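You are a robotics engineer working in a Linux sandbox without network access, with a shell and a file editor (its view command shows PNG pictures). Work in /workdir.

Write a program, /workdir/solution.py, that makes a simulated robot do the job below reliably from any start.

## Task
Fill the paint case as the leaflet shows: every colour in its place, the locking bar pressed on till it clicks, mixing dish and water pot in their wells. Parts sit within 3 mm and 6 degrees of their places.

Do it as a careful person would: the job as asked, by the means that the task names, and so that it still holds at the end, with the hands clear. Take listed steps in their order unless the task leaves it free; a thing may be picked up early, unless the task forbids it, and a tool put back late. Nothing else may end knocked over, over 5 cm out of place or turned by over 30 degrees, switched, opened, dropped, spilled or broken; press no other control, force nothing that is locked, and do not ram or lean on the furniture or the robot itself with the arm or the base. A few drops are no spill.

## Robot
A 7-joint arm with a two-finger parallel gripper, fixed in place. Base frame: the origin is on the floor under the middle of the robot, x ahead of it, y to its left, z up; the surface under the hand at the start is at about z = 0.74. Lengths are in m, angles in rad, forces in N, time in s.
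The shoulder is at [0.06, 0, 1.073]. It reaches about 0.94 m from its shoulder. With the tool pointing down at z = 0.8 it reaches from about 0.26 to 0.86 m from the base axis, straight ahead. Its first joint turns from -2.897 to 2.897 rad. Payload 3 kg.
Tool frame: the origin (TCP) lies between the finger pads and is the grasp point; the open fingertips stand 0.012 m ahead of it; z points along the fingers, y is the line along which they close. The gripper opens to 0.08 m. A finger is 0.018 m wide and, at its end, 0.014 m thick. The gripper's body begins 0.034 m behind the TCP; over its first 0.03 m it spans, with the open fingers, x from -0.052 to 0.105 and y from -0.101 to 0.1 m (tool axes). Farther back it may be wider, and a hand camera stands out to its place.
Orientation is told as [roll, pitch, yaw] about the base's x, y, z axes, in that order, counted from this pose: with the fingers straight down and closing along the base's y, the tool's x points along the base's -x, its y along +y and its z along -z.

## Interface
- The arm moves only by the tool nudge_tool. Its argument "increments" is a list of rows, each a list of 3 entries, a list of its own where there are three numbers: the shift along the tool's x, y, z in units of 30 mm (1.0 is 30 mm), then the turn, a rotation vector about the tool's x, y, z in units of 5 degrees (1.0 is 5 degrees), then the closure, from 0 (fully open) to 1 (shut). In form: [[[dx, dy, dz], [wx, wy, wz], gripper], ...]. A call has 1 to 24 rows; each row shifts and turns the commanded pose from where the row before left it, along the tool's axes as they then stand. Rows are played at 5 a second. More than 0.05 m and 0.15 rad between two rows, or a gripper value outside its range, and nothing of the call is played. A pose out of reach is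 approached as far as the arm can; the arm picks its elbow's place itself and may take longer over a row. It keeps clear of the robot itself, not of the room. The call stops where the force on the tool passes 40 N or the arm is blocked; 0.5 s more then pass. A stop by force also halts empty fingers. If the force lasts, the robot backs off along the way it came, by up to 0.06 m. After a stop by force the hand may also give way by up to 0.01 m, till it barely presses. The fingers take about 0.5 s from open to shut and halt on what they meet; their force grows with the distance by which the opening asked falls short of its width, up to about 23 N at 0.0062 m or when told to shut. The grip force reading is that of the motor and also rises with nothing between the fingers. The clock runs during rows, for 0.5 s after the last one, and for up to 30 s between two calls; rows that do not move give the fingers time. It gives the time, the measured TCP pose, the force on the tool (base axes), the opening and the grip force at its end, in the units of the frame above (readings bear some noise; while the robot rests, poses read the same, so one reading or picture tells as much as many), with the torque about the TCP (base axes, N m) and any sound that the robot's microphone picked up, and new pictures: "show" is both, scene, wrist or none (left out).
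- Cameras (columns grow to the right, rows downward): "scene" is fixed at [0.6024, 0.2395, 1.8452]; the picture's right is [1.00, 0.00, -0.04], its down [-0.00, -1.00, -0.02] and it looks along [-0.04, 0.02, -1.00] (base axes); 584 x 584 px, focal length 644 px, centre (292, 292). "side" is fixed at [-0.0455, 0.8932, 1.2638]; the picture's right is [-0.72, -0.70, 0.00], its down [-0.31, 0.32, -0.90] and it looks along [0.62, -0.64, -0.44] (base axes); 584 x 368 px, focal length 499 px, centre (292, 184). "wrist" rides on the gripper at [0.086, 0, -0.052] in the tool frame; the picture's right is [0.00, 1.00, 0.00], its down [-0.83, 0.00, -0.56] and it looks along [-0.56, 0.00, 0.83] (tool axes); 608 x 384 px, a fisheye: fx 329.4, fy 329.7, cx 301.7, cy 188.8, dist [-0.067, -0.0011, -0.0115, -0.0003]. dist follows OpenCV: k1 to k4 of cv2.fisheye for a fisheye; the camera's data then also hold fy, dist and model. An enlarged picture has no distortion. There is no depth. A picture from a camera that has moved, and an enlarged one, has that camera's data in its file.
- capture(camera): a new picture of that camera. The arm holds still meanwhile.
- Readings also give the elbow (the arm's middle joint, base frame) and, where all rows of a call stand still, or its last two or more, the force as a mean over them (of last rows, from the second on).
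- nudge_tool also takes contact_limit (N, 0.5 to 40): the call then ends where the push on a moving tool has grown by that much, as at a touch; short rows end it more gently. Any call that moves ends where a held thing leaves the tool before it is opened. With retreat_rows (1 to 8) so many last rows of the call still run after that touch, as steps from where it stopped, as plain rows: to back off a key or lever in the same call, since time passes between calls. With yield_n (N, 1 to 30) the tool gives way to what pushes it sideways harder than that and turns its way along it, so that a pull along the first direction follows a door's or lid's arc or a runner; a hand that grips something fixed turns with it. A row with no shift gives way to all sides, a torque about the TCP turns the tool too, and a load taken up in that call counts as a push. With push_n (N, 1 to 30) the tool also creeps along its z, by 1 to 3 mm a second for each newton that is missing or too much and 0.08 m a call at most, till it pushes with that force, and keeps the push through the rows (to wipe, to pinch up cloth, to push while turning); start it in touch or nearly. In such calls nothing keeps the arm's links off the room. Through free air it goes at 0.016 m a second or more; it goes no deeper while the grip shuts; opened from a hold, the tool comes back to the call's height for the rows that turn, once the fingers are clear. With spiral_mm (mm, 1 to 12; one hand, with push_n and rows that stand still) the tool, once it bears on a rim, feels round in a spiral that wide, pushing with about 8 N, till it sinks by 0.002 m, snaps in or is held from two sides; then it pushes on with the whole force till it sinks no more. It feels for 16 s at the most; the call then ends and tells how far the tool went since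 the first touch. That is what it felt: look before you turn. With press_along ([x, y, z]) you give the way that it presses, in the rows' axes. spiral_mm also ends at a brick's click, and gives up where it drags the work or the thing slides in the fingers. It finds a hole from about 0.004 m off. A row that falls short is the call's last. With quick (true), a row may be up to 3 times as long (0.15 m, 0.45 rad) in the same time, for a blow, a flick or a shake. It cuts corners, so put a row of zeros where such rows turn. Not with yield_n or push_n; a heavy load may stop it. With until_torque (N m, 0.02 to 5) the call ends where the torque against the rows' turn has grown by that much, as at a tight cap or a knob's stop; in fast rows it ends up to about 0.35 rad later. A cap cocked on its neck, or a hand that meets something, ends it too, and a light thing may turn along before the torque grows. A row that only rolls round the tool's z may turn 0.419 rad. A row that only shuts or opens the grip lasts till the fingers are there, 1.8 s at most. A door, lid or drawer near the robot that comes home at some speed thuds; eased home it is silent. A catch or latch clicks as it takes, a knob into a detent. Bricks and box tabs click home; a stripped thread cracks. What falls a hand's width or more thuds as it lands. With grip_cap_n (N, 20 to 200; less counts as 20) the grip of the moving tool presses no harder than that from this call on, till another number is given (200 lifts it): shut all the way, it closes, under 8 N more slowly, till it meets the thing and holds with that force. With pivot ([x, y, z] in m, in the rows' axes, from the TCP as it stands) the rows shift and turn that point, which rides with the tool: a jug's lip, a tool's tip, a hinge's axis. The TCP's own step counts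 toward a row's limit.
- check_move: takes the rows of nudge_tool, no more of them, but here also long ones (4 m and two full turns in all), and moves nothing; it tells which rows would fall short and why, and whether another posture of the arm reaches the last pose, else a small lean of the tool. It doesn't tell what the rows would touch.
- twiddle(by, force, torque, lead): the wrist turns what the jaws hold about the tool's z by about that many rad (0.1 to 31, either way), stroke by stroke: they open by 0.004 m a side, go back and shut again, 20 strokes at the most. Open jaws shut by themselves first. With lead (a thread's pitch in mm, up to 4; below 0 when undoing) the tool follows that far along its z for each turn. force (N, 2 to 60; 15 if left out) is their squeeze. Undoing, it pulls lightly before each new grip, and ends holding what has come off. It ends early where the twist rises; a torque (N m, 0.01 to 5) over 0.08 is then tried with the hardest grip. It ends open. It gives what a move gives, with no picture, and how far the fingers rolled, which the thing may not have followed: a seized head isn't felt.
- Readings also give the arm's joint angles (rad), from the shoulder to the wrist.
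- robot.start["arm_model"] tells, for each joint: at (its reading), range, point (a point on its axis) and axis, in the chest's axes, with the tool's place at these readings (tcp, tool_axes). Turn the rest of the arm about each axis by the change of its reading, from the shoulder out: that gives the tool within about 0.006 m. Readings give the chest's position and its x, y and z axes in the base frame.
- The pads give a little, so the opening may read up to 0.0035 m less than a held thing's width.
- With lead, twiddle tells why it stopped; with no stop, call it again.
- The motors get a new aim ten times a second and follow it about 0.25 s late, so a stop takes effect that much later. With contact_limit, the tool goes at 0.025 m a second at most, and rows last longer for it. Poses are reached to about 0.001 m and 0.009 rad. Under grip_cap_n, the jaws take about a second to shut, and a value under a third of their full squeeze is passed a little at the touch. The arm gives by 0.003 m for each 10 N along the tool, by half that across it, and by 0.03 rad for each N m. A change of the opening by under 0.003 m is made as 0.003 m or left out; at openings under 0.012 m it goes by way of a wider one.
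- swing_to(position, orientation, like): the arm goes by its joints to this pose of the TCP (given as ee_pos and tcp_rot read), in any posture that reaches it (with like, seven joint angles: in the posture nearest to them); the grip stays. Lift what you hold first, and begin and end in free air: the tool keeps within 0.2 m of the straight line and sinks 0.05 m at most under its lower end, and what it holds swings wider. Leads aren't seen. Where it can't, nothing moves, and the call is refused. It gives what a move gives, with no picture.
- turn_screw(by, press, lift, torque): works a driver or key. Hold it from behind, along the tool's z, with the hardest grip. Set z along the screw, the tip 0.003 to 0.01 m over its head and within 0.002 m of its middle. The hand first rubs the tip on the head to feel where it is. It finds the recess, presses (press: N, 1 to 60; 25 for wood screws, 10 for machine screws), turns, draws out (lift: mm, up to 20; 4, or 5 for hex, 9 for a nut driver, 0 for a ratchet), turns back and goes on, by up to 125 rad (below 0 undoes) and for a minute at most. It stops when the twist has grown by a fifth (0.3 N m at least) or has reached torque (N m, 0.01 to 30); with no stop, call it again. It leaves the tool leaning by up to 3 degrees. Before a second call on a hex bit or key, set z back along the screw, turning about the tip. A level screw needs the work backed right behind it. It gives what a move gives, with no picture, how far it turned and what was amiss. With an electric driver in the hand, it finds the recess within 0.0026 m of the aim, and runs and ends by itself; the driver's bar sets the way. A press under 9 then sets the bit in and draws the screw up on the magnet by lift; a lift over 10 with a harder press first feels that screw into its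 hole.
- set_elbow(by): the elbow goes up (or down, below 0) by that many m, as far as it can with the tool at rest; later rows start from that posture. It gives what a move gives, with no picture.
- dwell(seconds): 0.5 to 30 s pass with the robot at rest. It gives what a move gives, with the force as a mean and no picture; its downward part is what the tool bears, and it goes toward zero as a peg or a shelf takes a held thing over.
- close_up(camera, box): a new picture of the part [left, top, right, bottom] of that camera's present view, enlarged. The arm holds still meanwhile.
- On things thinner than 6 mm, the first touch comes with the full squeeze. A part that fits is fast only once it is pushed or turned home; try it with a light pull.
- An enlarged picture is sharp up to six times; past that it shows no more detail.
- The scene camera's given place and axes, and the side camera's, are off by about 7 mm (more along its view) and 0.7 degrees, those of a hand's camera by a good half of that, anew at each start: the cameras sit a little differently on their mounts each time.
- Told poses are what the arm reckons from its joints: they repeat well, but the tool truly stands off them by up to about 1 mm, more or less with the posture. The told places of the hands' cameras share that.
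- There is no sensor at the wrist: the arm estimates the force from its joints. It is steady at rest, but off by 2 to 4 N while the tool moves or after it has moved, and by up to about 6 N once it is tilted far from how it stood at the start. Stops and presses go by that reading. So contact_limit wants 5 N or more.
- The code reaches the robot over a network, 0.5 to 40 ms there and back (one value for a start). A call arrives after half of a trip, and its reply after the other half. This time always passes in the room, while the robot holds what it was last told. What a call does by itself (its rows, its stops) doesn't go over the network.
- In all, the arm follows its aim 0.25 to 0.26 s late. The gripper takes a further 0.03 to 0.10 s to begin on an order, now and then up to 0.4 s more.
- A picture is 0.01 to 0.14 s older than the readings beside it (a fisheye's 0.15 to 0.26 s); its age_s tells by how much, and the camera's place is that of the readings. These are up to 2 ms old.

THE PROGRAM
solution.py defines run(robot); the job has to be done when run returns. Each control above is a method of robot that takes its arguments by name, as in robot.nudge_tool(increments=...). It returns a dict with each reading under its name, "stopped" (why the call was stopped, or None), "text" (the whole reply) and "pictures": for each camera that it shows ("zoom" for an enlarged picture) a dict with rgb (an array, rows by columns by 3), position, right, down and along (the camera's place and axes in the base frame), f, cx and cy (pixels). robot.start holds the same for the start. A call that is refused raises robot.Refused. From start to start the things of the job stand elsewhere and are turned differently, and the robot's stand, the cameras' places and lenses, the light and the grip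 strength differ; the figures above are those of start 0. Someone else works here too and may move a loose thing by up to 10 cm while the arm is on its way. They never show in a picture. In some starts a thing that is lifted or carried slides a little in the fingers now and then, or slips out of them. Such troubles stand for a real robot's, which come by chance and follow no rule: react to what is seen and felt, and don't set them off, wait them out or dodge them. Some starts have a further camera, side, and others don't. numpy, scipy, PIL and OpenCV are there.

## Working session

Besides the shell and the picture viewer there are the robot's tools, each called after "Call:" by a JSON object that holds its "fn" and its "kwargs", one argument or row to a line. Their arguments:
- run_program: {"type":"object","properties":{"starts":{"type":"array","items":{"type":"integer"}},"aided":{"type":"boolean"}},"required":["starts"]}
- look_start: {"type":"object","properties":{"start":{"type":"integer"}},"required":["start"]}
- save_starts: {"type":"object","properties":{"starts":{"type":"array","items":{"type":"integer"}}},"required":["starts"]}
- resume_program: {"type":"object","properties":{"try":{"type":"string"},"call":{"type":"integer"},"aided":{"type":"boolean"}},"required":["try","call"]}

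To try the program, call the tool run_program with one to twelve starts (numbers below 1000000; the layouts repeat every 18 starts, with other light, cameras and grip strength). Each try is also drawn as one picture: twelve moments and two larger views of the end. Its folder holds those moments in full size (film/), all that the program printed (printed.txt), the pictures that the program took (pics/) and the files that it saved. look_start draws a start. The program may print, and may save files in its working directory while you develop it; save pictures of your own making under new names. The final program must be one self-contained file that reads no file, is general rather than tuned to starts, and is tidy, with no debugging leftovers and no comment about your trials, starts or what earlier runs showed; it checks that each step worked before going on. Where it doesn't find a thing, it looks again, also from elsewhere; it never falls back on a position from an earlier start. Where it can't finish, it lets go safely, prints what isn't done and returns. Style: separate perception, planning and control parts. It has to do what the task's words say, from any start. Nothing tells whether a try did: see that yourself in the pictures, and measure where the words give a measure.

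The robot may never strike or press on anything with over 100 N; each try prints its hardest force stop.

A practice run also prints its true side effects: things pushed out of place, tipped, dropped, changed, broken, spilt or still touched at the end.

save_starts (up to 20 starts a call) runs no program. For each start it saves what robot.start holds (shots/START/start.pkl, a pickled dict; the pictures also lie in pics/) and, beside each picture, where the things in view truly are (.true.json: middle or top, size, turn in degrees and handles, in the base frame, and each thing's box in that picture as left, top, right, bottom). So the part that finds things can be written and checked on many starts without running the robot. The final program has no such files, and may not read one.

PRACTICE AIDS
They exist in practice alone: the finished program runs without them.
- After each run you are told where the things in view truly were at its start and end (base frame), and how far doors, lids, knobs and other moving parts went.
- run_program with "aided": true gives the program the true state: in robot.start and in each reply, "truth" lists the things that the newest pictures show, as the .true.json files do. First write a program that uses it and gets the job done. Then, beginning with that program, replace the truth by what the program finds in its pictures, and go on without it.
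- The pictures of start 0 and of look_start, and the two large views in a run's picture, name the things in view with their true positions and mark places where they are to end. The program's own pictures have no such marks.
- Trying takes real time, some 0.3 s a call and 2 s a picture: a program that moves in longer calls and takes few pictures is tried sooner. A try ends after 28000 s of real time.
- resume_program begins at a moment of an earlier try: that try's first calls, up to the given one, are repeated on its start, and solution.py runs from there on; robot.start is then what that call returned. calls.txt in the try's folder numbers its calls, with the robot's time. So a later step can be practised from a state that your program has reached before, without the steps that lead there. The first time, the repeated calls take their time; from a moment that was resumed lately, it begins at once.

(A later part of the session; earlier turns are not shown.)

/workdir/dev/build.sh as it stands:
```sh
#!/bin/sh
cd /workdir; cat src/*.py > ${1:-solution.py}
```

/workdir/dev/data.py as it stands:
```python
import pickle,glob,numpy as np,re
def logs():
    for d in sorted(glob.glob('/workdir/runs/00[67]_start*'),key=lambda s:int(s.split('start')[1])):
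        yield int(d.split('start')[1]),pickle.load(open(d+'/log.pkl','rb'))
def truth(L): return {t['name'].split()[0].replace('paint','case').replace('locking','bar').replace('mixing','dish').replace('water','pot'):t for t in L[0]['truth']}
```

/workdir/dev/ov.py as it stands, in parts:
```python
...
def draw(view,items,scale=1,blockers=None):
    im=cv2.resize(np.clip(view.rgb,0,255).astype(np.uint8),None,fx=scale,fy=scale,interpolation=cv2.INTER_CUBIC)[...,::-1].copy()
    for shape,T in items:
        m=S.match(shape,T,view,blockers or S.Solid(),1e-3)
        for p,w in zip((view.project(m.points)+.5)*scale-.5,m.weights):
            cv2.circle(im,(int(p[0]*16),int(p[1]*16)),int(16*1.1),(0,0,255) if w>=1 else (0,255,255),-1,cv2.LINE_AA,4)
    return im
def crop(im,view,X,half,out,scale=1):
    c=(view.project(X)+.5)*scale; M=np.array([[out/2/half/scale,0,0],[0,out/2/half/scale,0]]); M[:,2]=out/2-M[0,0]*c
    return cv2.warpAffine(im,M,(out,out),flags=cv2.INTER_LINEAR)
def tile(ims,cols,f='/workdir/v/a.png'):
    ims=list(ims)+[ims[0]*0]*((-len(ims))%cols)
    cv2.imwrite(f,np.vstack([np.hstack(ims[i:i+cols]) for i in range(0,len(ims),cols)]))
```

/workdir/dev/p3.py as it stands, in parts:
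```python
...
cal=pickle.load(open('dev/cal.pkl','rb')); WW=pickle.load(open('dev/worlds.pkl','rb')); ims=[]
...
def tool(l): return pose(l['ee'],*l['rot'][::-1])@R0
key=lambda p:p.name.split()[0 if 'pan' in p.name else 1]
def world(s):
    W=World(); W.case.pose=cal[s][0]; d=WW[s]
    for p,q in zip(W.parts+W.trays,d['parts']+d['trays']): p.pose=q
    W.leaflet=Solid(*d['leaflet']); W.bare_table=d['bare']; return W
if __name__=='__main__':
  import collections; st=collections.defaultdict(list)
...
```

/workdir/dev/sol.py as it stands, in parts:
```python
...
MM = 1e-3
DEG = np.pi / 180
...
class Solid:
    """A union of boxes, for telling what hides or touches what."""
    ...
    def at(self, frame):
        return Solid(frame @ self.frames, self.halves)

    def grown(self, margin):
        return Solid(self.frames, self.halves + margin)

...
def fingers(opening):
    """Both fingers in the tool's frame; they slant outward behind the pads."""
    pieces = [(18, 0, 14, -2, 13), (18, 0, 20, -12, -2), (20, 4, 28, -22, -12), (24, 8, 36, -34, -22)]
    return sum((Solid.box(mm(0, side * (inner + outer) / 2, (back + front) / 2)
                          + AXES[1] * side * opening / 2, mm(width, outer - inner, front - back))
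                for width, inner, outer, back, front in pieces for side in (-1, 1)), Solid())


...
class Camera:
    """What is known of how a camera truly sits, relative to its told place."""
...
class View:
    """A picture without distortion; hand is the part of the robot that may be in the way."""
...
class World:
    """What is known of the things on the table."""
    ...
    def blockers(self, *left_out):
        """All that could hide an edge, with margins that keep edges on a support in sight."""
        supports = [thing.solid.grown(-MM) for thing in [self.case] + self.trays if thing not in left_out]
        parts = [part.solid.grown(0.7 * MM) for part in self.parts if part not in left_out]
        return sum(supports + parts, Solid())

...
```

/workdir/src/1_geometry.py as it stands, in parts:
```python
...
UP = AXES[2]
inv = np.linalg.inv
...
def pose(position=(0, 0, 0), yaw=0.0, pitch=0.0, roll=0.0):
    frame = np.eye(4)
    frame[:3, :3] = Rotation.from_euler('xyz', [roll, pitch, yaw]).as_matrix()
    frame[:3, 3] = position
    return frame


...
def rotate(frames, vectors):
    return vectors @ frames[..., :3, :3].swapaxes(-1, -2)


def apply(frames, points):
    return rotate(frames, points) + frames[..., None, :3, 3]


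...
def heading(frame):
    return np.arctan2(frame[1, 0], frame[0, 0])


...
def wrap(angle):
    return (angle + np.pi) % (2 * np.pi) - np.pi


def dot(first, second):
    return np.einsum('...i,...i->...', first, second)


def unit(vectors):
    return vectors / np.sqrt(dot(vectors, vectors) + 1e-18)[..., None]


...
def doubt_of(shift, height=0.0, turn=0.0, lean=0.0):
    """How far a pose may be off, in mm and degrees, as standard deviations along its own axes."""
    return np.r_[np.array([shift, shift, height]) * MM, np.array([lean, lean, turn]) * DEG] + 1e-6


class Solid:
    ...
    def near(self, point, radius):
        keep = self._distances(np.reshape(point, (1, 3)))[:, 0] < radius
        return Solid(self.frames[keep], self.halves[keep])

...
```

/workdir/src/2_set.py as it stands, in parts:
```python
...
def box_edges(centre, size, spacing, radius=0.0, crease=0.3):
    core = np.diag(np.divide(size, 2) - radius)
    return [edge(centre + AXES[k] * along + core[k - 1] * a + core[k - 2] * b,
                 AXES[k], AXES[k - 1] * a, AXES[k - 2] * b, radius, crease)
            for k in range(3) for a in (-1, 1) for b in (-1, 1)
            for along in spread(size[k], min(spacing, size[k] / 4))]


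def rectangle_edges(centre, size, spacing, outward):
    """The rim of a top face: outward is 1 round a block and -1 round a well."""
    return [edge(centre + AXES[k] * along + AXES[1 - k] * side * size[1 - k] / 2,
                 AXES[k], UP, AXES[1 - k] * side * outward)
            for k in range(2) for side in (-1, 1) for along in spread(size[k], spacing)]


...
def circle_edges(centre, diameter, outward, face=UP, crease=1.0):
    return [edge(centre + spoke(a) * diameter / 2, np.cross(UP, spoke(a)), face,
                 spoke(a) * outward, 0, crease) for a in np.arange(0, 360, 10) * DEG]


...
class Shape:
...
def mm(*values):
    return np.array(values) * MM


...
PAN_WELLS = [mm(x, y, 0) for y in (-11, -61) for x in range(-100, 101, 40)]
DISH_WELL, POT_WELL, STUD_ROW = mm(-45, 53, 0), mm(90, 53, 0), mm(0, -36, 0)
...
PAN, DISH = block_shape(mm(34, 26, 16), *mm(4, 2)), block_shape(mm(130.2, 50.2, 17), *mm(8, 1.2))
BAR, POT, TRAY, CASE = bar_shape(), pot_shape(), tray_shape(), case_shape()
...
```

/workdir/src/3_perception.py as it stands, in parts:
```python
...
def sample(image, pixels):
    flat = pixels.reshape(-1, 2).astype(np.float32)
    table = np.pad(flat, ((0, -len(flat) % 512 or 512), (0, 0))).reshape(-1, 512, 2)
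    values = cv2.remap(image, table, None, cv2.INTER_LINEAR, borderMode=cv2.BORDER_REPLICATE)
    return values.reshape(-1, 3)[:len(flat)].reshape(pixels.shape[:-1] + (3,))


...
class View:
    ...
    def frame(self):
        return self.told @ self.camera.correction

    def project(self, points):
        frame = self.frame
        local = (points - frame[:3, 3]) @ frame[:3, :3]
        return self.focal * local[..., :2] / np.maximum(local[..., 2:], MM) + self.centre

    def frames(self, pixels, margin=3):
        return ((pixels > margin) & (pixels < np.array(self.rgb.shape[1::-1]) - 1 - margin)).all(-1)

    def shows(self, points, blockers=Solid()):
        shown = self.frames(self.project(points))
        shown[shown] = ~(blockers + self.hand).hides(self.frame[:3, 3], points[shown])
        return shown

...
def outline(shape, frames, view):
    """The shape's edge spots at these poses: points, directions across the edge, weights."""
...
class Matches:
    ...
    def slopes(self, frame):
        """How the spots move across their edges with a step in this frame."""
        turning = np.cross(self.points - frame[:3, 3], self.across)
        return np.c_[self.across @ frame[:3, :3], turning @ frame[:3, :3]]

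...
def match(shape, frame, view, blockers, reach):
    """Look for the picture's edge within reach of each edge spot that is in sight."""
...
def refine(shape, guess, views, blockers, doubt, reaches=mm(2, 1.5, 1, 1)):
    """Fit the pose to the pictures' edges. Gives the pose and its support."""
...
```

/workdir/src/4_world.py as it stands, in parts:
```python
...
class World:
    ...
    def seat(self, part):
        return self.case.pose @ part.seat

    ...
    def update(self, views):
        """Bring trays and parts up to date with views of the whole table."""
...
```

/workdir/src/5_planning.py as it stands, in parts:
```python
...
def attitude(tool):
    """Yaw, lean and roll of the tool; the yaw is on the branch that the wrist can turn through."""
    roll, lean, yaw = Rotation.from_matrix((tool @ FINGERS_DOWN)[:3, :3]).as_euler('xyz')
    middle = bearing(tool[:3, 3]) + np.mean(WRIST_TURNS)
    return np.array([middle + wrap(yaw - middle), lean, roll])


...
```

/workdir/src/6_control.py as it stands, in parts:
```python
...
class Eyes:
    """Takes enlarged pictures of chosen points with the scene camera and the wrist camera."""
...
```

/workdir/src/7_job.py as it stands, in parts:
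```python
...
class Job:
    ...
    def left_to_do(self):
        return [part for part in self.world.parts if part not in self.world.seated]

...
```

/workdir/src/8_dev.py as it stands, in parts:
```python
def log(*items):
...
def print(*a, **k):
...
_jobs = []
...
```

```bash
cd /workdir; cat > dev/rp.py <<'E'
import sys,glob,pickle; sys.path.insert(0,'/workdir/dev')
from sol import *; import ov
np.set_printoptions(precision=1,suppress=True,linewidth=200)
def states(run):
    d=sorted(glob.glob('/workdir/runs/%s*'%run))[-1]; out=[]
    with open(d+'/views.pkl','rb') as f:
        try:
            while 1: out.append(pickle.load(f))
        except EOFError: pass
    return out
def load(st):
    pic=dict(st['pic'],rgb=cv2.imdecode(st['jpg'],1)[...,::-1].copy())
    cam=Camera(st['cam'],4*MM,.5*DEG); cam.correction=st['corr']
    v=View(cam,pic,fingers(st['opening']).grown(1.5*MM).at(st['tool']) if st['cam']=='wrist' else Solid())
    W=World(); W.table=st['table']; W.case.pose=st['case']; W.leaflet=Solid(*st['leaflet'])
    for p,q in zip(W.parts+W.trays,st['parts']+st['trays']): p.pose=q
    W.seated={p for p,s in zip(W.parts,st['seated']) if s}
    return v,W
def part(W,n): return [p for p in W.parts if n in p.name][0]
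if __name__=='__main__':
    S=states(sys.argv[1]); ims=[]; size=int(sys.argv[2])
    for a in sys.argv[3:]:
        n=int(a.rstrip('o')); v,W=load(S[n])
        im=ov.draw(v,[(p.shape,p.pose) for p in W.parts+[W.case] if p.pose is not None] if a.endswith('o') else [],1,W.blockers().grown(-3*MM))
        im=cv2.resize(im,(size,size),interpolation=cv2.INTER_AREA); cv2.putText(im,str(n),(4,20),0,.7,(255,0,255),2); ims.append(im)
    ov.tile(ims,min(len(ims),1600//size))
E
sed -i 's#cat src/\*.py > ${1:-solution.py}#cat src/*.py > solution.py; (cat src/[1-7]*.py; echo "def log(*a): pass") > dev/sol.py#' dev/build.sh; dev/build.sh
python dev/rp.py 008_start7 500 183o 188o 188 3 170o 180o; grep -n -B12 -A12 "teal pan: the arm" runs/008_start7/log.txt | cut -c1-110 | sed -n 6,25p; grep -n -E "^(enter|home|SPIRAL)" runs/008_start7/log.txt | awk '{print $1,$2,$3,$4,$NF}' | head -26 | paste - -
```

```text
156-  pic 88
157-look [0.5 -0.1 1.9 | -3.2 -9.3 -1.0] 0.9513 1.155
158-  pic 89
159-look [-0.9 0.0 -1.8 | 0.8 0.9 -0.0] 0.9445 1.708e-06
160-took [-0.2 0.3 0.5 | 0.5 -0.0 -0.2] 0.0252 [93.9 -0.   0. ] True
161-  pic 90
162-hold [0.6 -0.8 -0.5 | 0.9 0.9 0.2] 0.9735 0.0252
163:>> teal pan: the arm did not arrive (stopped in row 8: the held thing left the tool; the commanded pose is
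164-== teal pan 325.1 []
165-  pic 95
166-look [-0.9 -0.9 0.0 | -0.0 0.0 0.3] 0.883 8.538e-07
167-  pic 96
168-look [0.2 0.4 -0.0 | 0.0 -0.0 0.0] 0.8857 0
169-took [0.2 0.5 0.2 | -0.1 -0.1 -0.2] 0.0252 [94.6 -0.   0. ] True
170-  pic 97
171-hold [-0.1 -0.6 -0.5 | 0.7 1.1 0.7] 0.9641 0.0252
172-  pic 98
173-hold [1.3 -0.4 -0.5 | -0.5 -2.4 -0.8] 0.9656 0.0252
174-case [0.4 0.2 0.2 | 0.0 0.0 0.1] 0.8663
175-  pic 99
20:enter [0.5 0.1 0.5 0.3]	21:home [0.4 0.2 -0.1 0.5]
40:enter [-0.3 0.5 -0.9 -1.2]	41:home [-1.2 0.2 -0.5 -0.6]
60:enter [-1.2 -0.1 0.4 -1.0]	61:home [-1.1 -0.3 -0.7 0.6]
80:enter [-0.6 0.0 0.0 0.8]	81:home [-0.4 -0.3 0.0 -0.3]
100:enter [0.1 -0.6 0.3 -1.0]	101:home [0.3 -0.7 -0.1 0.1]
120:enter [0.2 0.1 -0.8 -1.2]	121:home [-0.7 0.3 0.0 -0.1]
149:enter [-1.0 0.4 -0.3 0.7]	150:home [-1.1 -0.0 0.1 1.8]
178:enter [0.2 -0.4 -2.0 3.6]	179:SPIRAL [-1.2 0.3 4.6 -3.316]
184:home [0.2 -0.2 0.4 0.5]	203:enter [-0.5 0.2 -0.3 1.4]
204:home [-0.8 -0.3 -0.5 0.6]	223:enter [-0.5 -0.2 -0.8 0.3]
224:home [-1.2 0.2 -0.8 0.8]	252:enter [0.9 -0.0 -1.8 4.8]
253:SPIRAL [-0.3 -0.3 4.6 -3.142]	258:home [0.1 -0.1 -0.0 0.0]
304:enter [-0.5 0.6 -0.7 1.4]	305:home [-0.9 0.2 -0.2 0.1]
```

View /workdir/v/a.png

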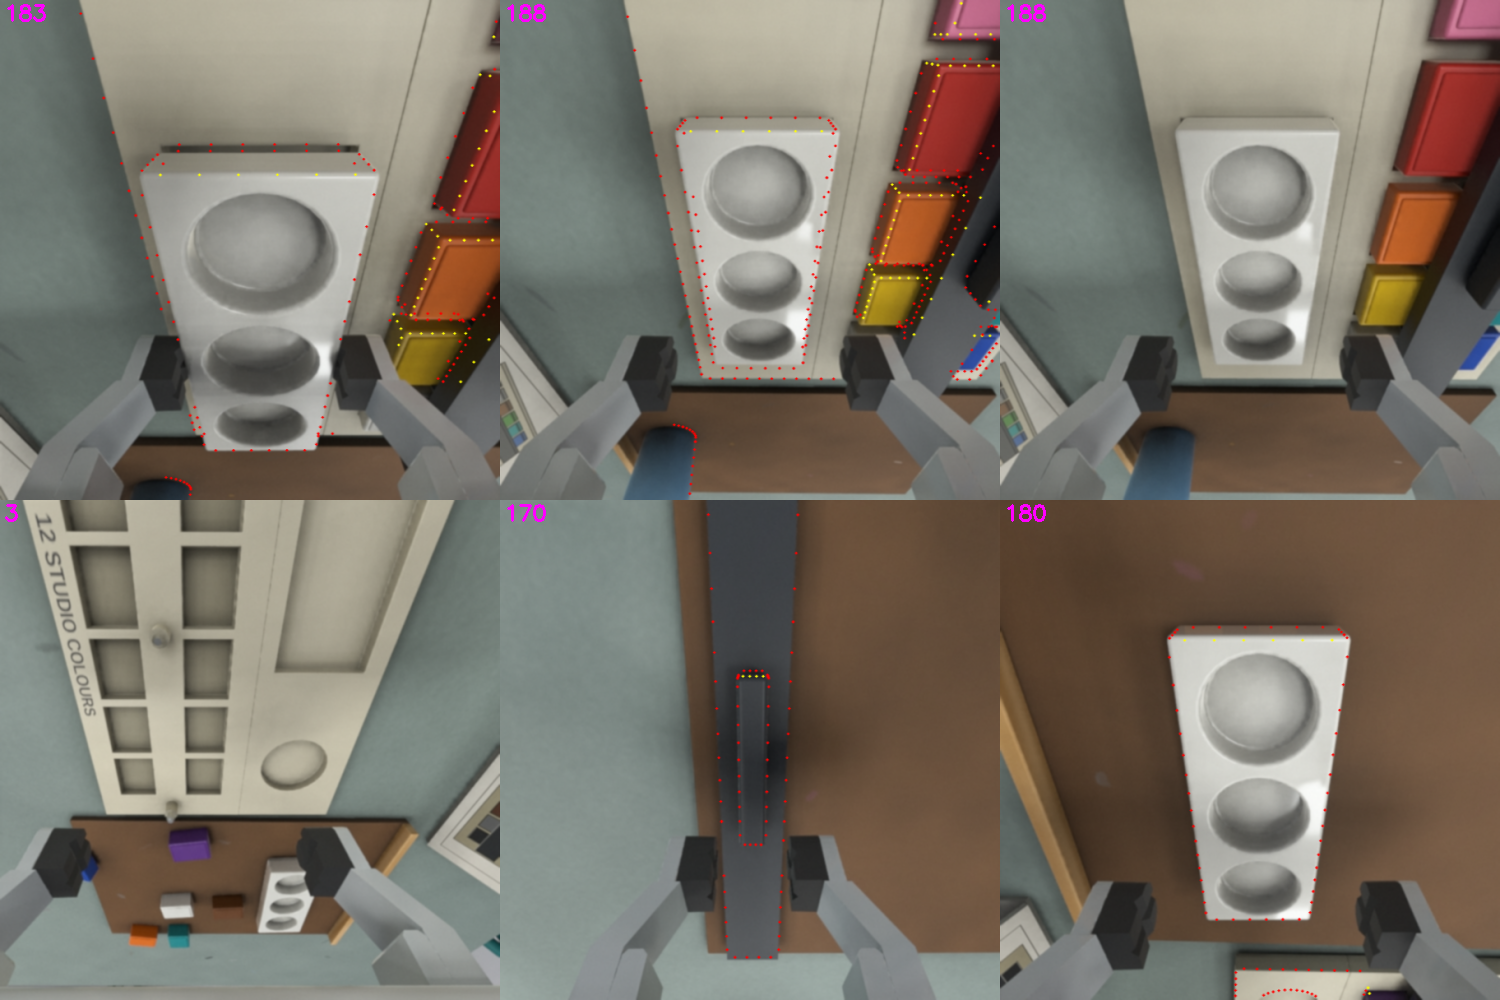

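```bash
cd /workdir; cat > /tmp/a.py <<'E'
import sys; sys.path.insert(0,'dev')
from p3 import *
G={'pan':sum((rectangle_edges(w,mm(35.1,27.1),6*MM,-1) for w in PAN_WELLS),[]),'dish':rectangle_edges(DISH_WELL,mm(131.6,51.6),8*MM,-1),'pot':circle_edges(POT_WELL,46.4*MM,-1)}
ds=np.arange(0,11,.5); R={k:[] for k in G}
for s,L in logs():
    wr=Camera('wrist',4*MM,.5*DEG); wr.correction=cal[s][2]
    for l in L:
        if l['tag']!='calib': continue
        v=View(wr,l['pic'],fingers(l['w']).grown(3*MM).at(tool(l))); C,_=refine(CASE,cal[s][0],[v],Solid(),doubt_of(2,1,1))
        for k,E in G.items():
            E=np.array(E); P=apply(C,E[:,:3]); n=rotate(C,E[:,9:12]); ray=unit(P-v.frame[:3,3]); ok=(dot(n,ray)<-.45)&v.shows(P)
            if ok.any(): R[k].append(np.array([sample(v.tones,v.project(P[ok]-UP*(d+.4)*MM))[:,0]-sample(v.tones,v.project(P[ok]-UP*(d-.4)*MM))[:,0] for d in ds]).T)
print(ds)
for k in R: print(k,(np.vstack(R[k]).mean(0)*1000).round().astype(int))
E
python /tmp/a.py; python - <<'E'
import sys; sys.path.insert(0,'/workdir/dev')
from rp import *
S=states('008_start7'); print(len(S))
E
grep -E "^(seat|home)" runs/008_start7/log.txt | tail -14 | cut -c1-110
```

```text
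[ 0.   0.5  1.   1.5  2.   2.5  3.   3.5  4.   4.5  5.   5.5  6.   6.5  7.   7.5  8.   8.5  9.   9.5 10.  10.5]
pan [-160 -145  -94  -52  -33  -27  -25  -22  -18  -12   -3   11   27   35   23    7    5   15   25   30   30   28]
dish [-88 -81 -55 -34 -22 -18 -15 -14 -11  -7   2  17  34  41  32  18  10   9  11  14  16  17]
pot [-85 -87 -65 -42 -28 -22 -20 -18 -15 -10   0  18  38  48  40  24  14  12  14  16  17  17]
268
home [0.4 0.6 -3.6 | -0.1 -0.1 0.0] [-2.3, -2.7, 5.3]
home [0.1 -0.3 -2.6 | -0.0 -0.0 -0.1] [-1.2, -1.2, 4.4]
home [-0.4 -0.5 -1.6 | -0.1 0.3 -0.2] [0.3, 1.0, 3.5]
seat [0.4 0.2 -0.2 | -0.0 -0.0 0.8] 0.6017 [1.3 -0.3 1.9 | -0.2 -1.9 0.0] 0.858
home [-0.5 -0.4 -1.5 | 0.2 0.1 -0.0] [2.5, 0.7, 1.5]
seat [-0.0 0.4 -0.2 | 0.0 -0.0 0.3] 0.6169 [0.7 -0.2 1.9 | -0.4 -1.8 -0.4] 0.8548
home [0.3 0.1 -3.7 | -0.6 0.1 0.3] [-1.8, -0.7, 4.9]
home [-0.0 0.2 -1.5 | -0.3 0.4 -0.1] [-0.4, 0.2, 1.5]
seat [0.5 0.1 -0.3 | 0.0 -0.0 0.7] 0.5966 [1.2 -0.3 1.6 | -0.0 -1.9 0.1] 0.8688
home [-0.5 -0.8 -2.1 | -0.2 0.5 0.1] [-0.2, 0.4, 1.4]
seat [0.4 0.4 -0.2 | 0.0 -0.0 0.5] 0.5858 [1.1 -0.0 1.6 | 0.2 -1.9 -0.1] 0.8564
home [-0.3 0.2 -3.1 | -0.1 -0.2 0.1] [-1.4, -2.1, 5.5]
home [-0.2 -0.2 -1.2 | -0.1 0.0 0.3] [-1.1, 0.9, 2.7]
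seat [0.6 0.2 -0.3 | 0.0 -0.0 0.6] 0.6177 [1.7 -0.3 2.0 | 0.2 -1.9 -0.1] 0.845
```

```bash
cd /workdir; cat > /tmp/a.py <<'E'
import sys; sys.path.insert(0,'/workdir/dev')
from rp import *
S=states('008_start7'); ims=[]
for n in (183,188,194,3):
    v,W=load(S[n]); im=ov.draw(v,[],1)
    for x in (66,-66):
        X=apply(W.case.pose,(DISH_WELL+mm(x,0,3))[None])[0]
        if v.frames(v.project(X)): ims.append(np.clip(ov.crop(im,v,X,170 if x>0 and n!=3 else 90,400)*1.3,0,255).astype(np.uint8))
ov.tile(ims,4)
E
python /tmp/a.py
```

```text
Traceback (most recent call last):
  File "/tmp/a.py", line 7, in <module>
    X=apply(W.case.pose,(DISH_WELL+mm(x,0,3))[None])[0]
      ~~~~~^^^^^^^^^^^^^^^^^^^^^^^^^^^^^^^^^^^^^^^^^
  File "/workdir/dev/sol.py", line 64, in apply
    return rotate(frames, points) + frames[..., None, :3, 3]
           ~~~~~~^^^^^^^^^^^^^^^^
  File "/workdir/dev/sol.py", line 60, in rotate
    return vectors @ frames[..., :3, :3].swapaxes(-1, -2)
                     ~~~~~~^^^^^^^^^^^^^
TypeError: 'NoneType' object is not subscriptable
```

View /workdir/v/a.png

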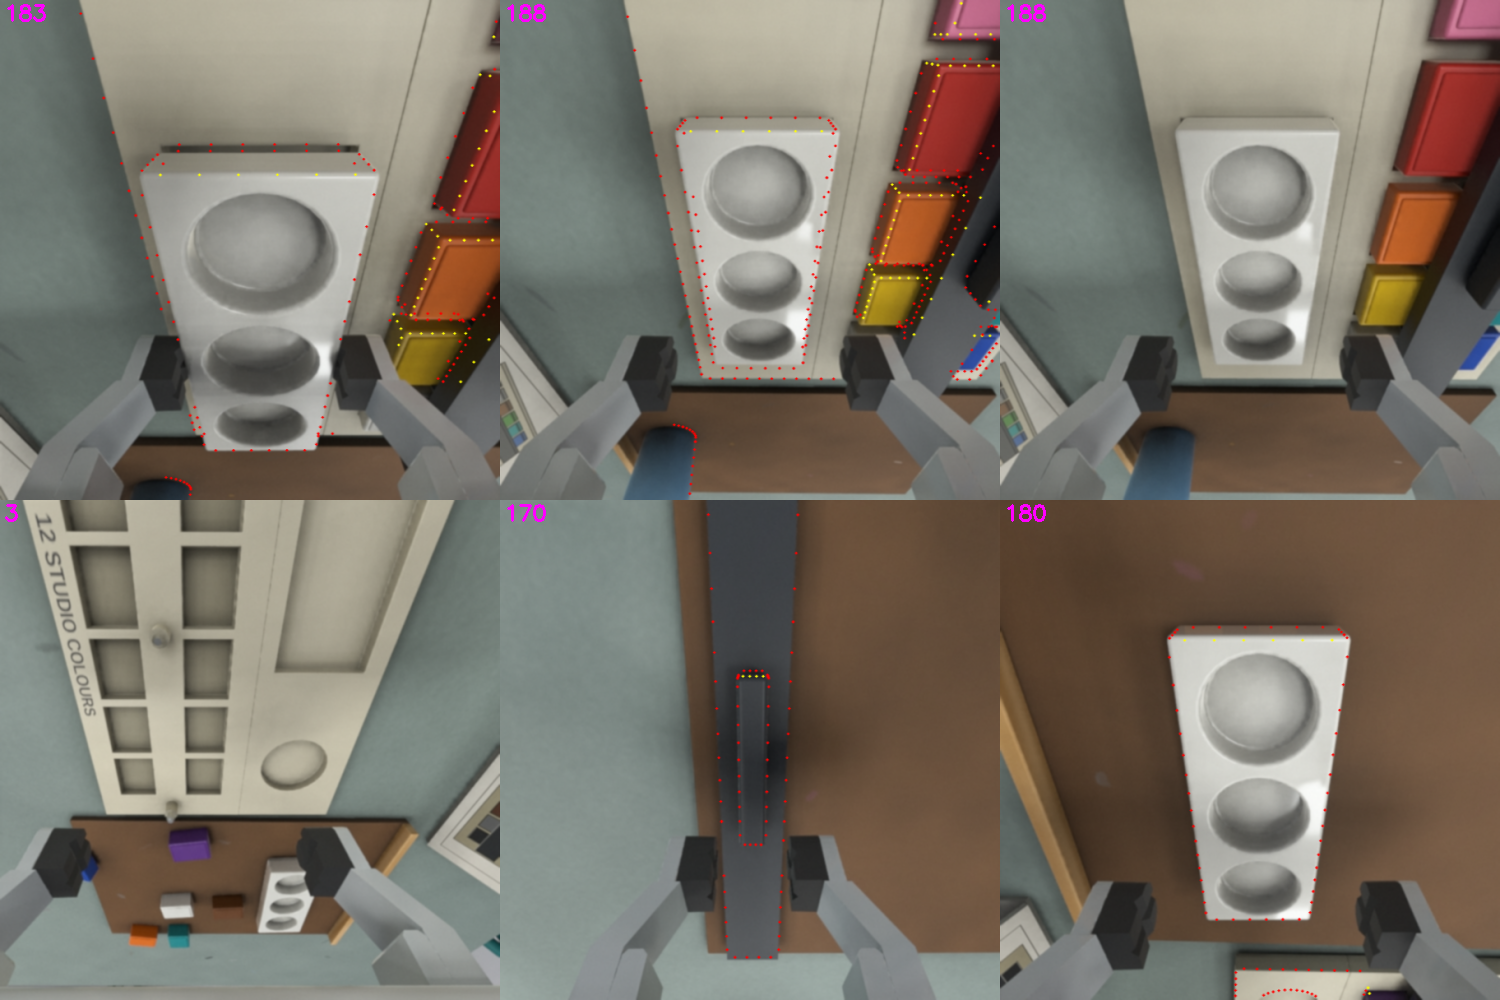

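```bash
cd /workdir; cat >> src/8_dev.py <<'E'


ONLY = ['dish', 'pot']
if ONLY:
    Job.left_to_do = lambda self: [p for p in self.world.parts if p not in self.world.seated and any(o in p.name for o in ONLY)]
    TRIES_PER_PART = 3

_truth = {}
_zoom = Eyes._picture


def _with_truth(self, camera, frame, points):
    if not hasattr(self, 'wrapped'):
        self.wrapped = real = self.robot

        class Spy:
            def close_up(_, **k):
                r = real.close_up(**k)
                _truth.update({t['name']: t for t in r.get('truth') or []})
                return r
        self.robot = Spy()
    p = _zoom(self, camera, frame, points)
    j = _jobs[0]
    if _truth and camera.name == 'wrist' and j.world.table:
        q = j.left_to_do()[0]
        t, c = _truth.get(q.name.replace(' pan', ' paint pan')), _truth['paint case']
        if t:
            log('    TRUE', apply(inv(pose([*c['centre'][:2], .753], c['yaw'] * DEG) @ q.seat), np.array([t['centre']]))[0] / MM, t['yaw'] - c['yaw'], t['tilt'], t['foot_top_z'])
    return p


Eyes._picture = _with_truth
E
dev/build.sh; cat > /tmp/a.py <<'E'
import sys; sys.path.insert(0,'/workdir/dev')
from rp import *
S=states('008_start7'); ims=[]
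for n in (183,188,194):
    v,W=load(S[n]); im=ov.draw(v,[],1)
    for x in (66,-66):
        X=apply(W.case.pose,(DISH_WELL+mm(x,0,3))[None])[0]
        ims.append(np.clip(ov.crop(im,v,X,170 if x>0 else 90,400)*1.2,0,255).astype(np.uint8))
ov.tile(ims[::2]+ims[1::2],3)
E
python /tmp/a.py
```

```text
(no output)
```

Call:
{"fn": "run_program", "kwargs": {
  "starts": [7],
  "aided": true
}}

```text
start 7: the program ran to its end; ended at 124 s after 92 calls; force stops 0; side effects: none; picture: runs/009_start7/film.png
truly, at the start (base frame, m): paint case middle [0.611, 0.213, 0.755], turned -90.0 degrees; white paint pan middle [0.577, -0.079, 0.754], turned 7.0 degrees; yellow paint pan middle [0.515, 0.394, 0.754], turned -153.0 degrees; orange paint pan middle [0.531, -0.159, 0.754], turned -10.0 degrees; red paint pan middle [0.58, 0.538, 0.754], turned 80.0 degrees; pink paint pan middle [0.581, 0.483, 0.754], turned 52.0 degrees; purple paint pan middle [0.591, 0.033, 0.754], turned -170.0 degrees; blue paint pan middle [0.48, 0.0, 0.753], turned 12.0 degrees; teal paint pan middle [0.577, -0.16, 0.754], turned -87.0 degrees; green paint pan middle [0.517, 0.511, 0.754], turned -82.0 degrees; brown paint pan middle [0.634, -0.082, 0.754], turned 6.0 degrees; grey paint pan middle [0.665, 0.51, 0.754], turned -96.0 degrees; black paint pan middle [0.595, 0.43, 0.754], turned -88.0 degrees; mixing dish middle [0.695, -0.06, 0.754], turned -87.0 degrees; water pot middle [0.74, 0.46, 0.771], turned -90.0 degrees; locking bar middle [0.63, 0.585, 0.757], turned 0.0 degrees
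truly, at the end (base frame, m): paint case middle [0.611, 0.213, 0.755], turned -90.0 degrees; white paint pan middle [0.577, -0.079, 0.754], turned 7.0 degrees; yellow paint pan middle [0.515, 0.394, 0.754], turned -153.0 degrees; orange paint pan middle [0.531, -0.159, 0.754], turned -10.0 degrees; red paint pan middle [0.58, 0.538, 0.754], turned 80.0 degrees; pink paint pan middle [0.581, 0.483, 0.754], turned 52.0 degrees; purple paint pan middle [0.591, 0.033, 0.754], turned -170.0 degrees; blue paint pan middle [0.481, 0.0, 0.753], turned 12.0 degrees; teal paint pan middle [0.577, -0.16, 0.754], turned -87.0 degrees; green paint pan middle [0.517, 0.511, 0.754], turned -82.0 degrees; brown paint pan middle [0.634, -0.082, 0.754], turned 6.0 degrees; grey paint pan middle [0.665, 0.51, 0.754], turned -96.0 degrees; black paint pan middle [0.595, 0.43, 0.754], turned -88.0 degrees; mixing dish middle [0.664, 0.257, 0.757], turned 90.0 degrees; water pot middle [0.74, 0.46, 0.771], turned -90.0 degrees; locking bar middle [0.63, 0.585, 0.757], turned 0.0 degrees
mixing dish: the arm did not arrive (stopped in row 12: the held thing left the tool; the commanded pose is now the measured one)
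mixing dish: it does not sit in its place
mixing dish: it is not in the fingers
Not done: mixing dish, water pot
```

```bash
cd /workdir; grep -v "  pic" $(ls -d runs/*start7 | tail -1)/log.txt | cut -c1-120 | head -70
```

```text
== mixing dish 31.6 []
    TRUE [318.   31.   -0.5] 3 0 [0.746, 0.763]
look [-0.6 -0.4 0.0 | -0.0 -0.0 0.0] 0.8751 8.538e-07
    TRUE [318.   31.   -0.5] 3 0 [0.746, 0.763]
look [-0.1 -0.1 -0.0 | -0.0 0.0 -0.0] 0.9456 1.479e-06
took [0.2 0.2 -0.4 | 0.1 0.3 -0.1] 0.05 [-86.9  -0.    0. ] True
    TRUE [318.   32.   32.5] 3 0 [0.778, 0.795]
hold [0.4 0.8 -0.5 | 0.1 0.3 -0.1] 0.9314 0.05
>> mixing dish: the arm did not arrive (stopped in row 12: the held thing left the tool; the commanded pose is now the m
== mixing dish 61.9 []
    TRUE [225.   23.    4.5] 56 4 [0.746, 0.771]
look [-1.3 0.6 2.3 | -0.0 0.1 0.1] 0.9369 4.157
    TRUE [225.   23.    4.5] 56 4 [0.746, 0.771]
look [-0.0 -0.1 -0.3 | 0.1 0.0 -0.0] 0.9411 4.207
took [0.1 0.3 -0.2 | -0.2 0.0 -0.1] 0.05 [-34.4  -0.   -0. ] True
    TRUE [223.   24.   36.5] 56 4 [0.778, 0.803]
hold [0.0 0.9 -0.5 | 2.7 0.3 -0.1] 0.9162 0.05
    TRUE [ 1.   1.  33.5] 180 0 [0.779, 0.797]
hold [0.6 -1.6 -0.0 | 0.4 -0.3 0.1] 0.8345 0.05
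case [-0.2 0.2 0.0 | -0.0 0.0 0.1] 0.9549
    TRUE [ 1.  -1.  10.5] 180 0 [0.757, 0.774]
hold [0.2 0.1 0.1 | 0.2 0.1 0.0] 0.7923 0.05
case [-0.0 -0.1 0.2 | -0.0 0.0 -0.0] 0.9643
enter [0.0 0.6 0.1 | -0.3 -0.1 0.1] [0.7, 0.0, -1.3]
home [-0.0 0.2 -1.4 | -0.3 0.3 0.0] [1.1, 0.3, 2.2]
    TRUE [ 1.  -1.   2.5] 180 2 [0.746, 0.768]
case [0.2 0.1 -0.0 | 0.0 0.0 0.0] 0.9298
seat [0.0 0.3 -0.1 | 0.0 -0.0 0.5] 0.5737 [1.0 -0.2 2.0 | 0.2 -2.1 -0.3] 0.854
>> mixing dish: it does not sit in its place
== mixing dish 102.4 []
    TRUE [ 1.  -1.   2.5] 180 2 [0.746, 0.768]
look [-0.3 0.7 0.2 | -0.2 0.1 -0.0] 0.8888 2.033
    TRUE [ 1.  -1.   2.5] 180 2 [0.746, 0.768]
look [0.1 -0.3 -0.1 | -1.1 -0.0 0.0] 0.7784 2.299
took [-0.3 -0.0 0.2 | -0.4 -0.1 -0.3] 0.05 [90.3 -0.   0. ] True
>> mixing dish: it is not in the fingers
>> Not done: mixing dish, water pot
```

View /workdir/v/a.png

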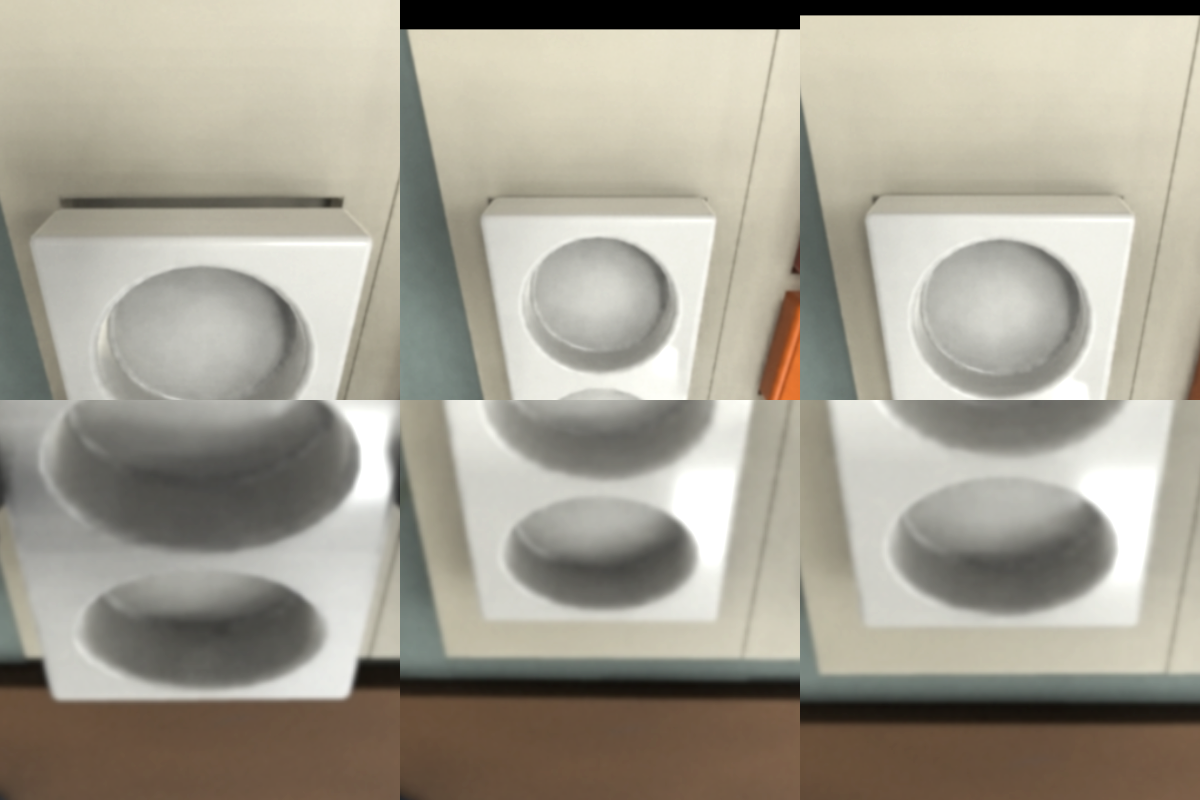

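```bash
cd /workdir; cat > /tmp/a.py <<'E'
import sys; sys.path.insert(0,'/workdir/dev')
from rp import *
np.set_printoptions(precision=2)
for run,lo in(('008_start7',178),('009_start7',8)):
  S=states(run)
  for n in range(lo,len(S)):
    st=S[n]
    if st['cam']!='wrist': continue
    v,W=load(st); d=part(W,'dish')
    if np.linalg.norm((d.position-W.seat(d)[:3,3])[:2])>.01 or abs(st['tool'][2,3]-.779)>.004 or not st['held']: continue
    C,_=refine(CASE,W.case.pose,[v],W.blockers(W.case),doubt_of(2,1,1)); T=st['tool']@st['hold']
    o=[]
    for cr in(.3,3):
        sh=Shape(DISH.size,DISH.solid,np.array(box_edges(np.zeros(3),DISH.size,8*MM,1.2*MM,cr)),2)
        f,q=refine(sh,T,[v],Solid(),doubt_of(2,2,2,2)); o.append(apply(inv(C@d.seat),f[None,:3,3])[0]*1e3)
    m=match(DISH,f,v,Solid(),1.5*MM); l=apply(inv(st['tool']),m.points); a=np.abs(m.across@st['tool'][:3,1])<.3
    g=lambda k:np.median(m.offsets[k&a])*1e3 if (k&a).any() else np.nan
    print(run,n,'yaw %.0f'%(wrap(attitude(st['tool'])[0]-heading(C))/DEG),*o,'near bottom %.2f near top %.2f far %.2f'%(g((l[:,0]>.05)&(l[:,2]>.015)),g((l[:,0]>.05)&(l[:,2]<.01)),g(l[:,0]<-.05)))
E
python /tmp/a.py
cat > /tmp/b.py <<'E'
import sys; sys.path.insert(0,'dev')
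from p3 import *
R=[]
for s,L in logs():
    wr=Camera('wrist',4*MM,.5*DEG); wr.correction=cal[s][2]
    for l in L:
        if l['tag']!='calib': continue
        v=View(wr,l['pic'],fingers(l['w']).grown(3*MM).at(tool(l))); C,_=refine(CASE,cal[s][0],[v],Solid(),doubt_of(2,1,1))
        m=match(CASE,C,v,Solid(),1.5*MM); p=apply(inv(C),m.points)*1e3
        R.append(np.c_[p[:,:2],m.offsets*1e3])
R=np.vstack(R); x,y,o=R.T
for n,k in dict(dish_plus=(abs(x-20.8)<.1)&(y>20),dish_minus=(abs(x+110.8)<.1)&(y>20),dish_front=abs(y-27.2)<.01,dish_back=abs(y-78.8)<.01,end_plus=x>139.9,end_minus=x<-139.9,front=y<-89.9,back=y>89.9,pot_plus=(x>108)&(x<114)&(y>20),pot_minus=(x>66)&(x<72)&(y>20)&(y<80)).items(): print(n,k.sum(),'%.2f'%np.median(o[k]),end='; ')
E
python /tmp/b.py
```

```text
008_start7 183 yaw 180 [-0.19  0.58  8.98] [0.37 0.57 8.96] near bottom -0.66 near top 0.02 far -0.01
008_start7 185 yaw -180 [-0.67  0.03  9.02] [-0.16  0.03  8.98] near bottom -0.62 near top 0.03 far -0.04
008_start7 187 yaw 180 [-0.36  0.58  9.52] [-0.    0.69  9.58] near bottom -0.50 near top 0.17 far -0.15
008_start7 197 yaw 180 [-0.38  0.41  8.53] [0.55 0.43 8.54] near bottom -1.03 near top 0.02 far -0.00
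008_start7 235 yaw 180 [-0.02  0.05 10.33] [ 0.74  0.02 10.32] near bottom -0.85 near top 0.01 far -0.08
008_start7 237 yaw 180 [-0.64  0.64 11.01] [-0.36  0.71 11.05] near bottom -0.35 near top 0.53 far -0.10
008_start7 247 yaw 180 [-1.58  0.36  8.97] [-0.67  0.36  8.98] near bottom -1.04 near top -0.01 far -0.02
008_start7 257 yaw 180 [ 0.03  0.44 10.52] [ 0.75  0.45 10.51] near bottom -0.85 near top 0.04 far -0.01
008_start7 259 yaw 180 [-0.13  0.32  9.81] [0.54 0.32 9.75] near bottom -0.84 near top 0.04 far 0.02
009_start7 22 yaw 180 [ 0.55 -1.01 10.57] [ 1.5  -1.06 10.61] near bottom -1.05 near top -0.02 far -0.03
dish_plus 503 -0.16; dish_minus 324 -0.04; dish_front 1110 -0.13; dish_back 945 -0.09; end_plus 999 -0.02; end_minus 913 -0.07; front 2433 -0.05; back 1693 -0.03; pot_plus 417 -0.13; pot_minus 378 -0.00; 
```

```bash
cd /workdir
cat > dev/p6.py <<'E'
import sys; sys.path.insert(0,'dev')
from p3 import *; import rp
np.set_printoptions(precision=2)
obs={'pan':[],'dish':[]}
for s,L in logs():
    T=truth(L); W=world(s); W.table=W.case.pose[2,3]-.013; wr=Camera('wrist',4*MM,.5*DEG); wr.correction=cal[s][2]
    for l in L:
        if not l['tag'].startswith('look'): continue
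        p=[p for p in W.parts if p.name.startswith(l['tag'][5:])][0]; t=T[key(p)]
        if t['tilt'] or key(p) in('brown','black','pot','bar'): continue
        v=View(wr,l['pic'],fingers(l['w']).grown(2*MM).at(tool(l)))
        g=pose([*t['centre'][:2],W.table+.006+p.shape.size[2]/2],t['yaw']*DEG); B=W.blockers(p).near(g[:3,3],.2)
        g,_=refine(p.shape,g,[v],B,doubt_of(3,0,3),mm(3,2,1,1)); obs['pan' if p.shape is PAN else key(p)].append([[0,1,5],g,v,B])
for run in('008_start7','009_start7'):
    for st in rp.states(run):
        if st['held'] and st['cam']=='wrist' and ('pan' in st['held'] or 'dish' in st['held']):
            v,W=rp.load(st); obs[st['held'].split()[1]].append([list(range(6)),st['tool']@st['hold'],v,Solid()])
def mk(x,sh,sp):
    size=mm(x[0],x[1],sh.size[2]*1e3)
    top=[e for e in box_edges(np.zeros(3),size,sp*MM,x[2]*MM,.5) if e[2]>0 and abs(e[5])<.5]
    low=[e for e in box_edges(mm(0,0,x[4]),size,sp*MM,x[3]*MM,1e-3) if (e[8]<-.5 or e[11]<-.5)]
    ver=[e for e in box_edges(np.zeros(3),size,sp*MM,x[5]*MM,1e-3) if abs(e[5])>.5 and e[2]>-.004]
    return Shape(sh.size,sh.solid,np.array(top+low+ver),2)
for name,base,sp,x in[('pan',PAN,4,[34,26,1.5,1.5,.5,2]),('dish',DISH,8,[130,50,1,1,3,1])]:
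    x=np.array(x,float)
    for it in range(7):
        sh=mk(x,base,sp); H=np.eye(len(x))*1.; b=np.zeros(len(x)); res=[]; ds=[mk(x+np.eye(len(x))[k]*1e-3,base,sp) for k in range(len(x))]; sup=[]
        for o in obs[name]:
            o[1],q=refine(sh,o[1],[o[2]],o[3],doubt_of(3,0,3) if len(o[0])==3 else doubt_of(2,2,2,2),mm(1.5,1)); sup.append(q)
            m=match(sh,o[1],o[2],o[3],MM); P=outline(sh,o[1],o[2])[0]; idx=[np.abs(P-q).sum(1).argmin() for q in m.points]
            J=np.array([dot(outline(d,o[1],o[2])[0][idx]-m.points,m.across)/1e-6 for d in ds]).T; A=m.slopes(o[1])[:,o[0]]
            r=m.offsets*1e3; w=m.weights*m.trust/(1+(r/.25)**2); Q=np.linalg.pinv((A.T*w)@A+1e-8*np.eye(len(o[0])))@(A.T*w); J=J-A@(Q@J); r=r-A@(Q@r)
            H+=(J.T*w)@J; b+=(J.T*w)@r; res+=list(r[m.weights>.4])
        x+=np.linalg.solve(H,b)
    print(name,len(obs[name]),'L W rtop rlow foot rvert',x,np.sqrt(np.diag(np.linalg.inv(H)))*.5,'med|r| %.3f'%np.median(np.abs(res)),np.mean(sup))
E
python dev/p6.py
```

```text
pan 114 L W rtop rlow foot rvert [34.12 26.2   0.68  5.18 -1.35  2.  ] [0.09 0.04 0.16 0.34 0.23 0.19] med|r| 0.072 0.9489066468985977
dish 50 L W rtop rlow foot rvert [130.8   50.56   1.45   1.35   3.12   2.12] [0.15 0.08 0.21 0.4  0.34 0.19] med|r| 0.056 0.9321146631941771
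```

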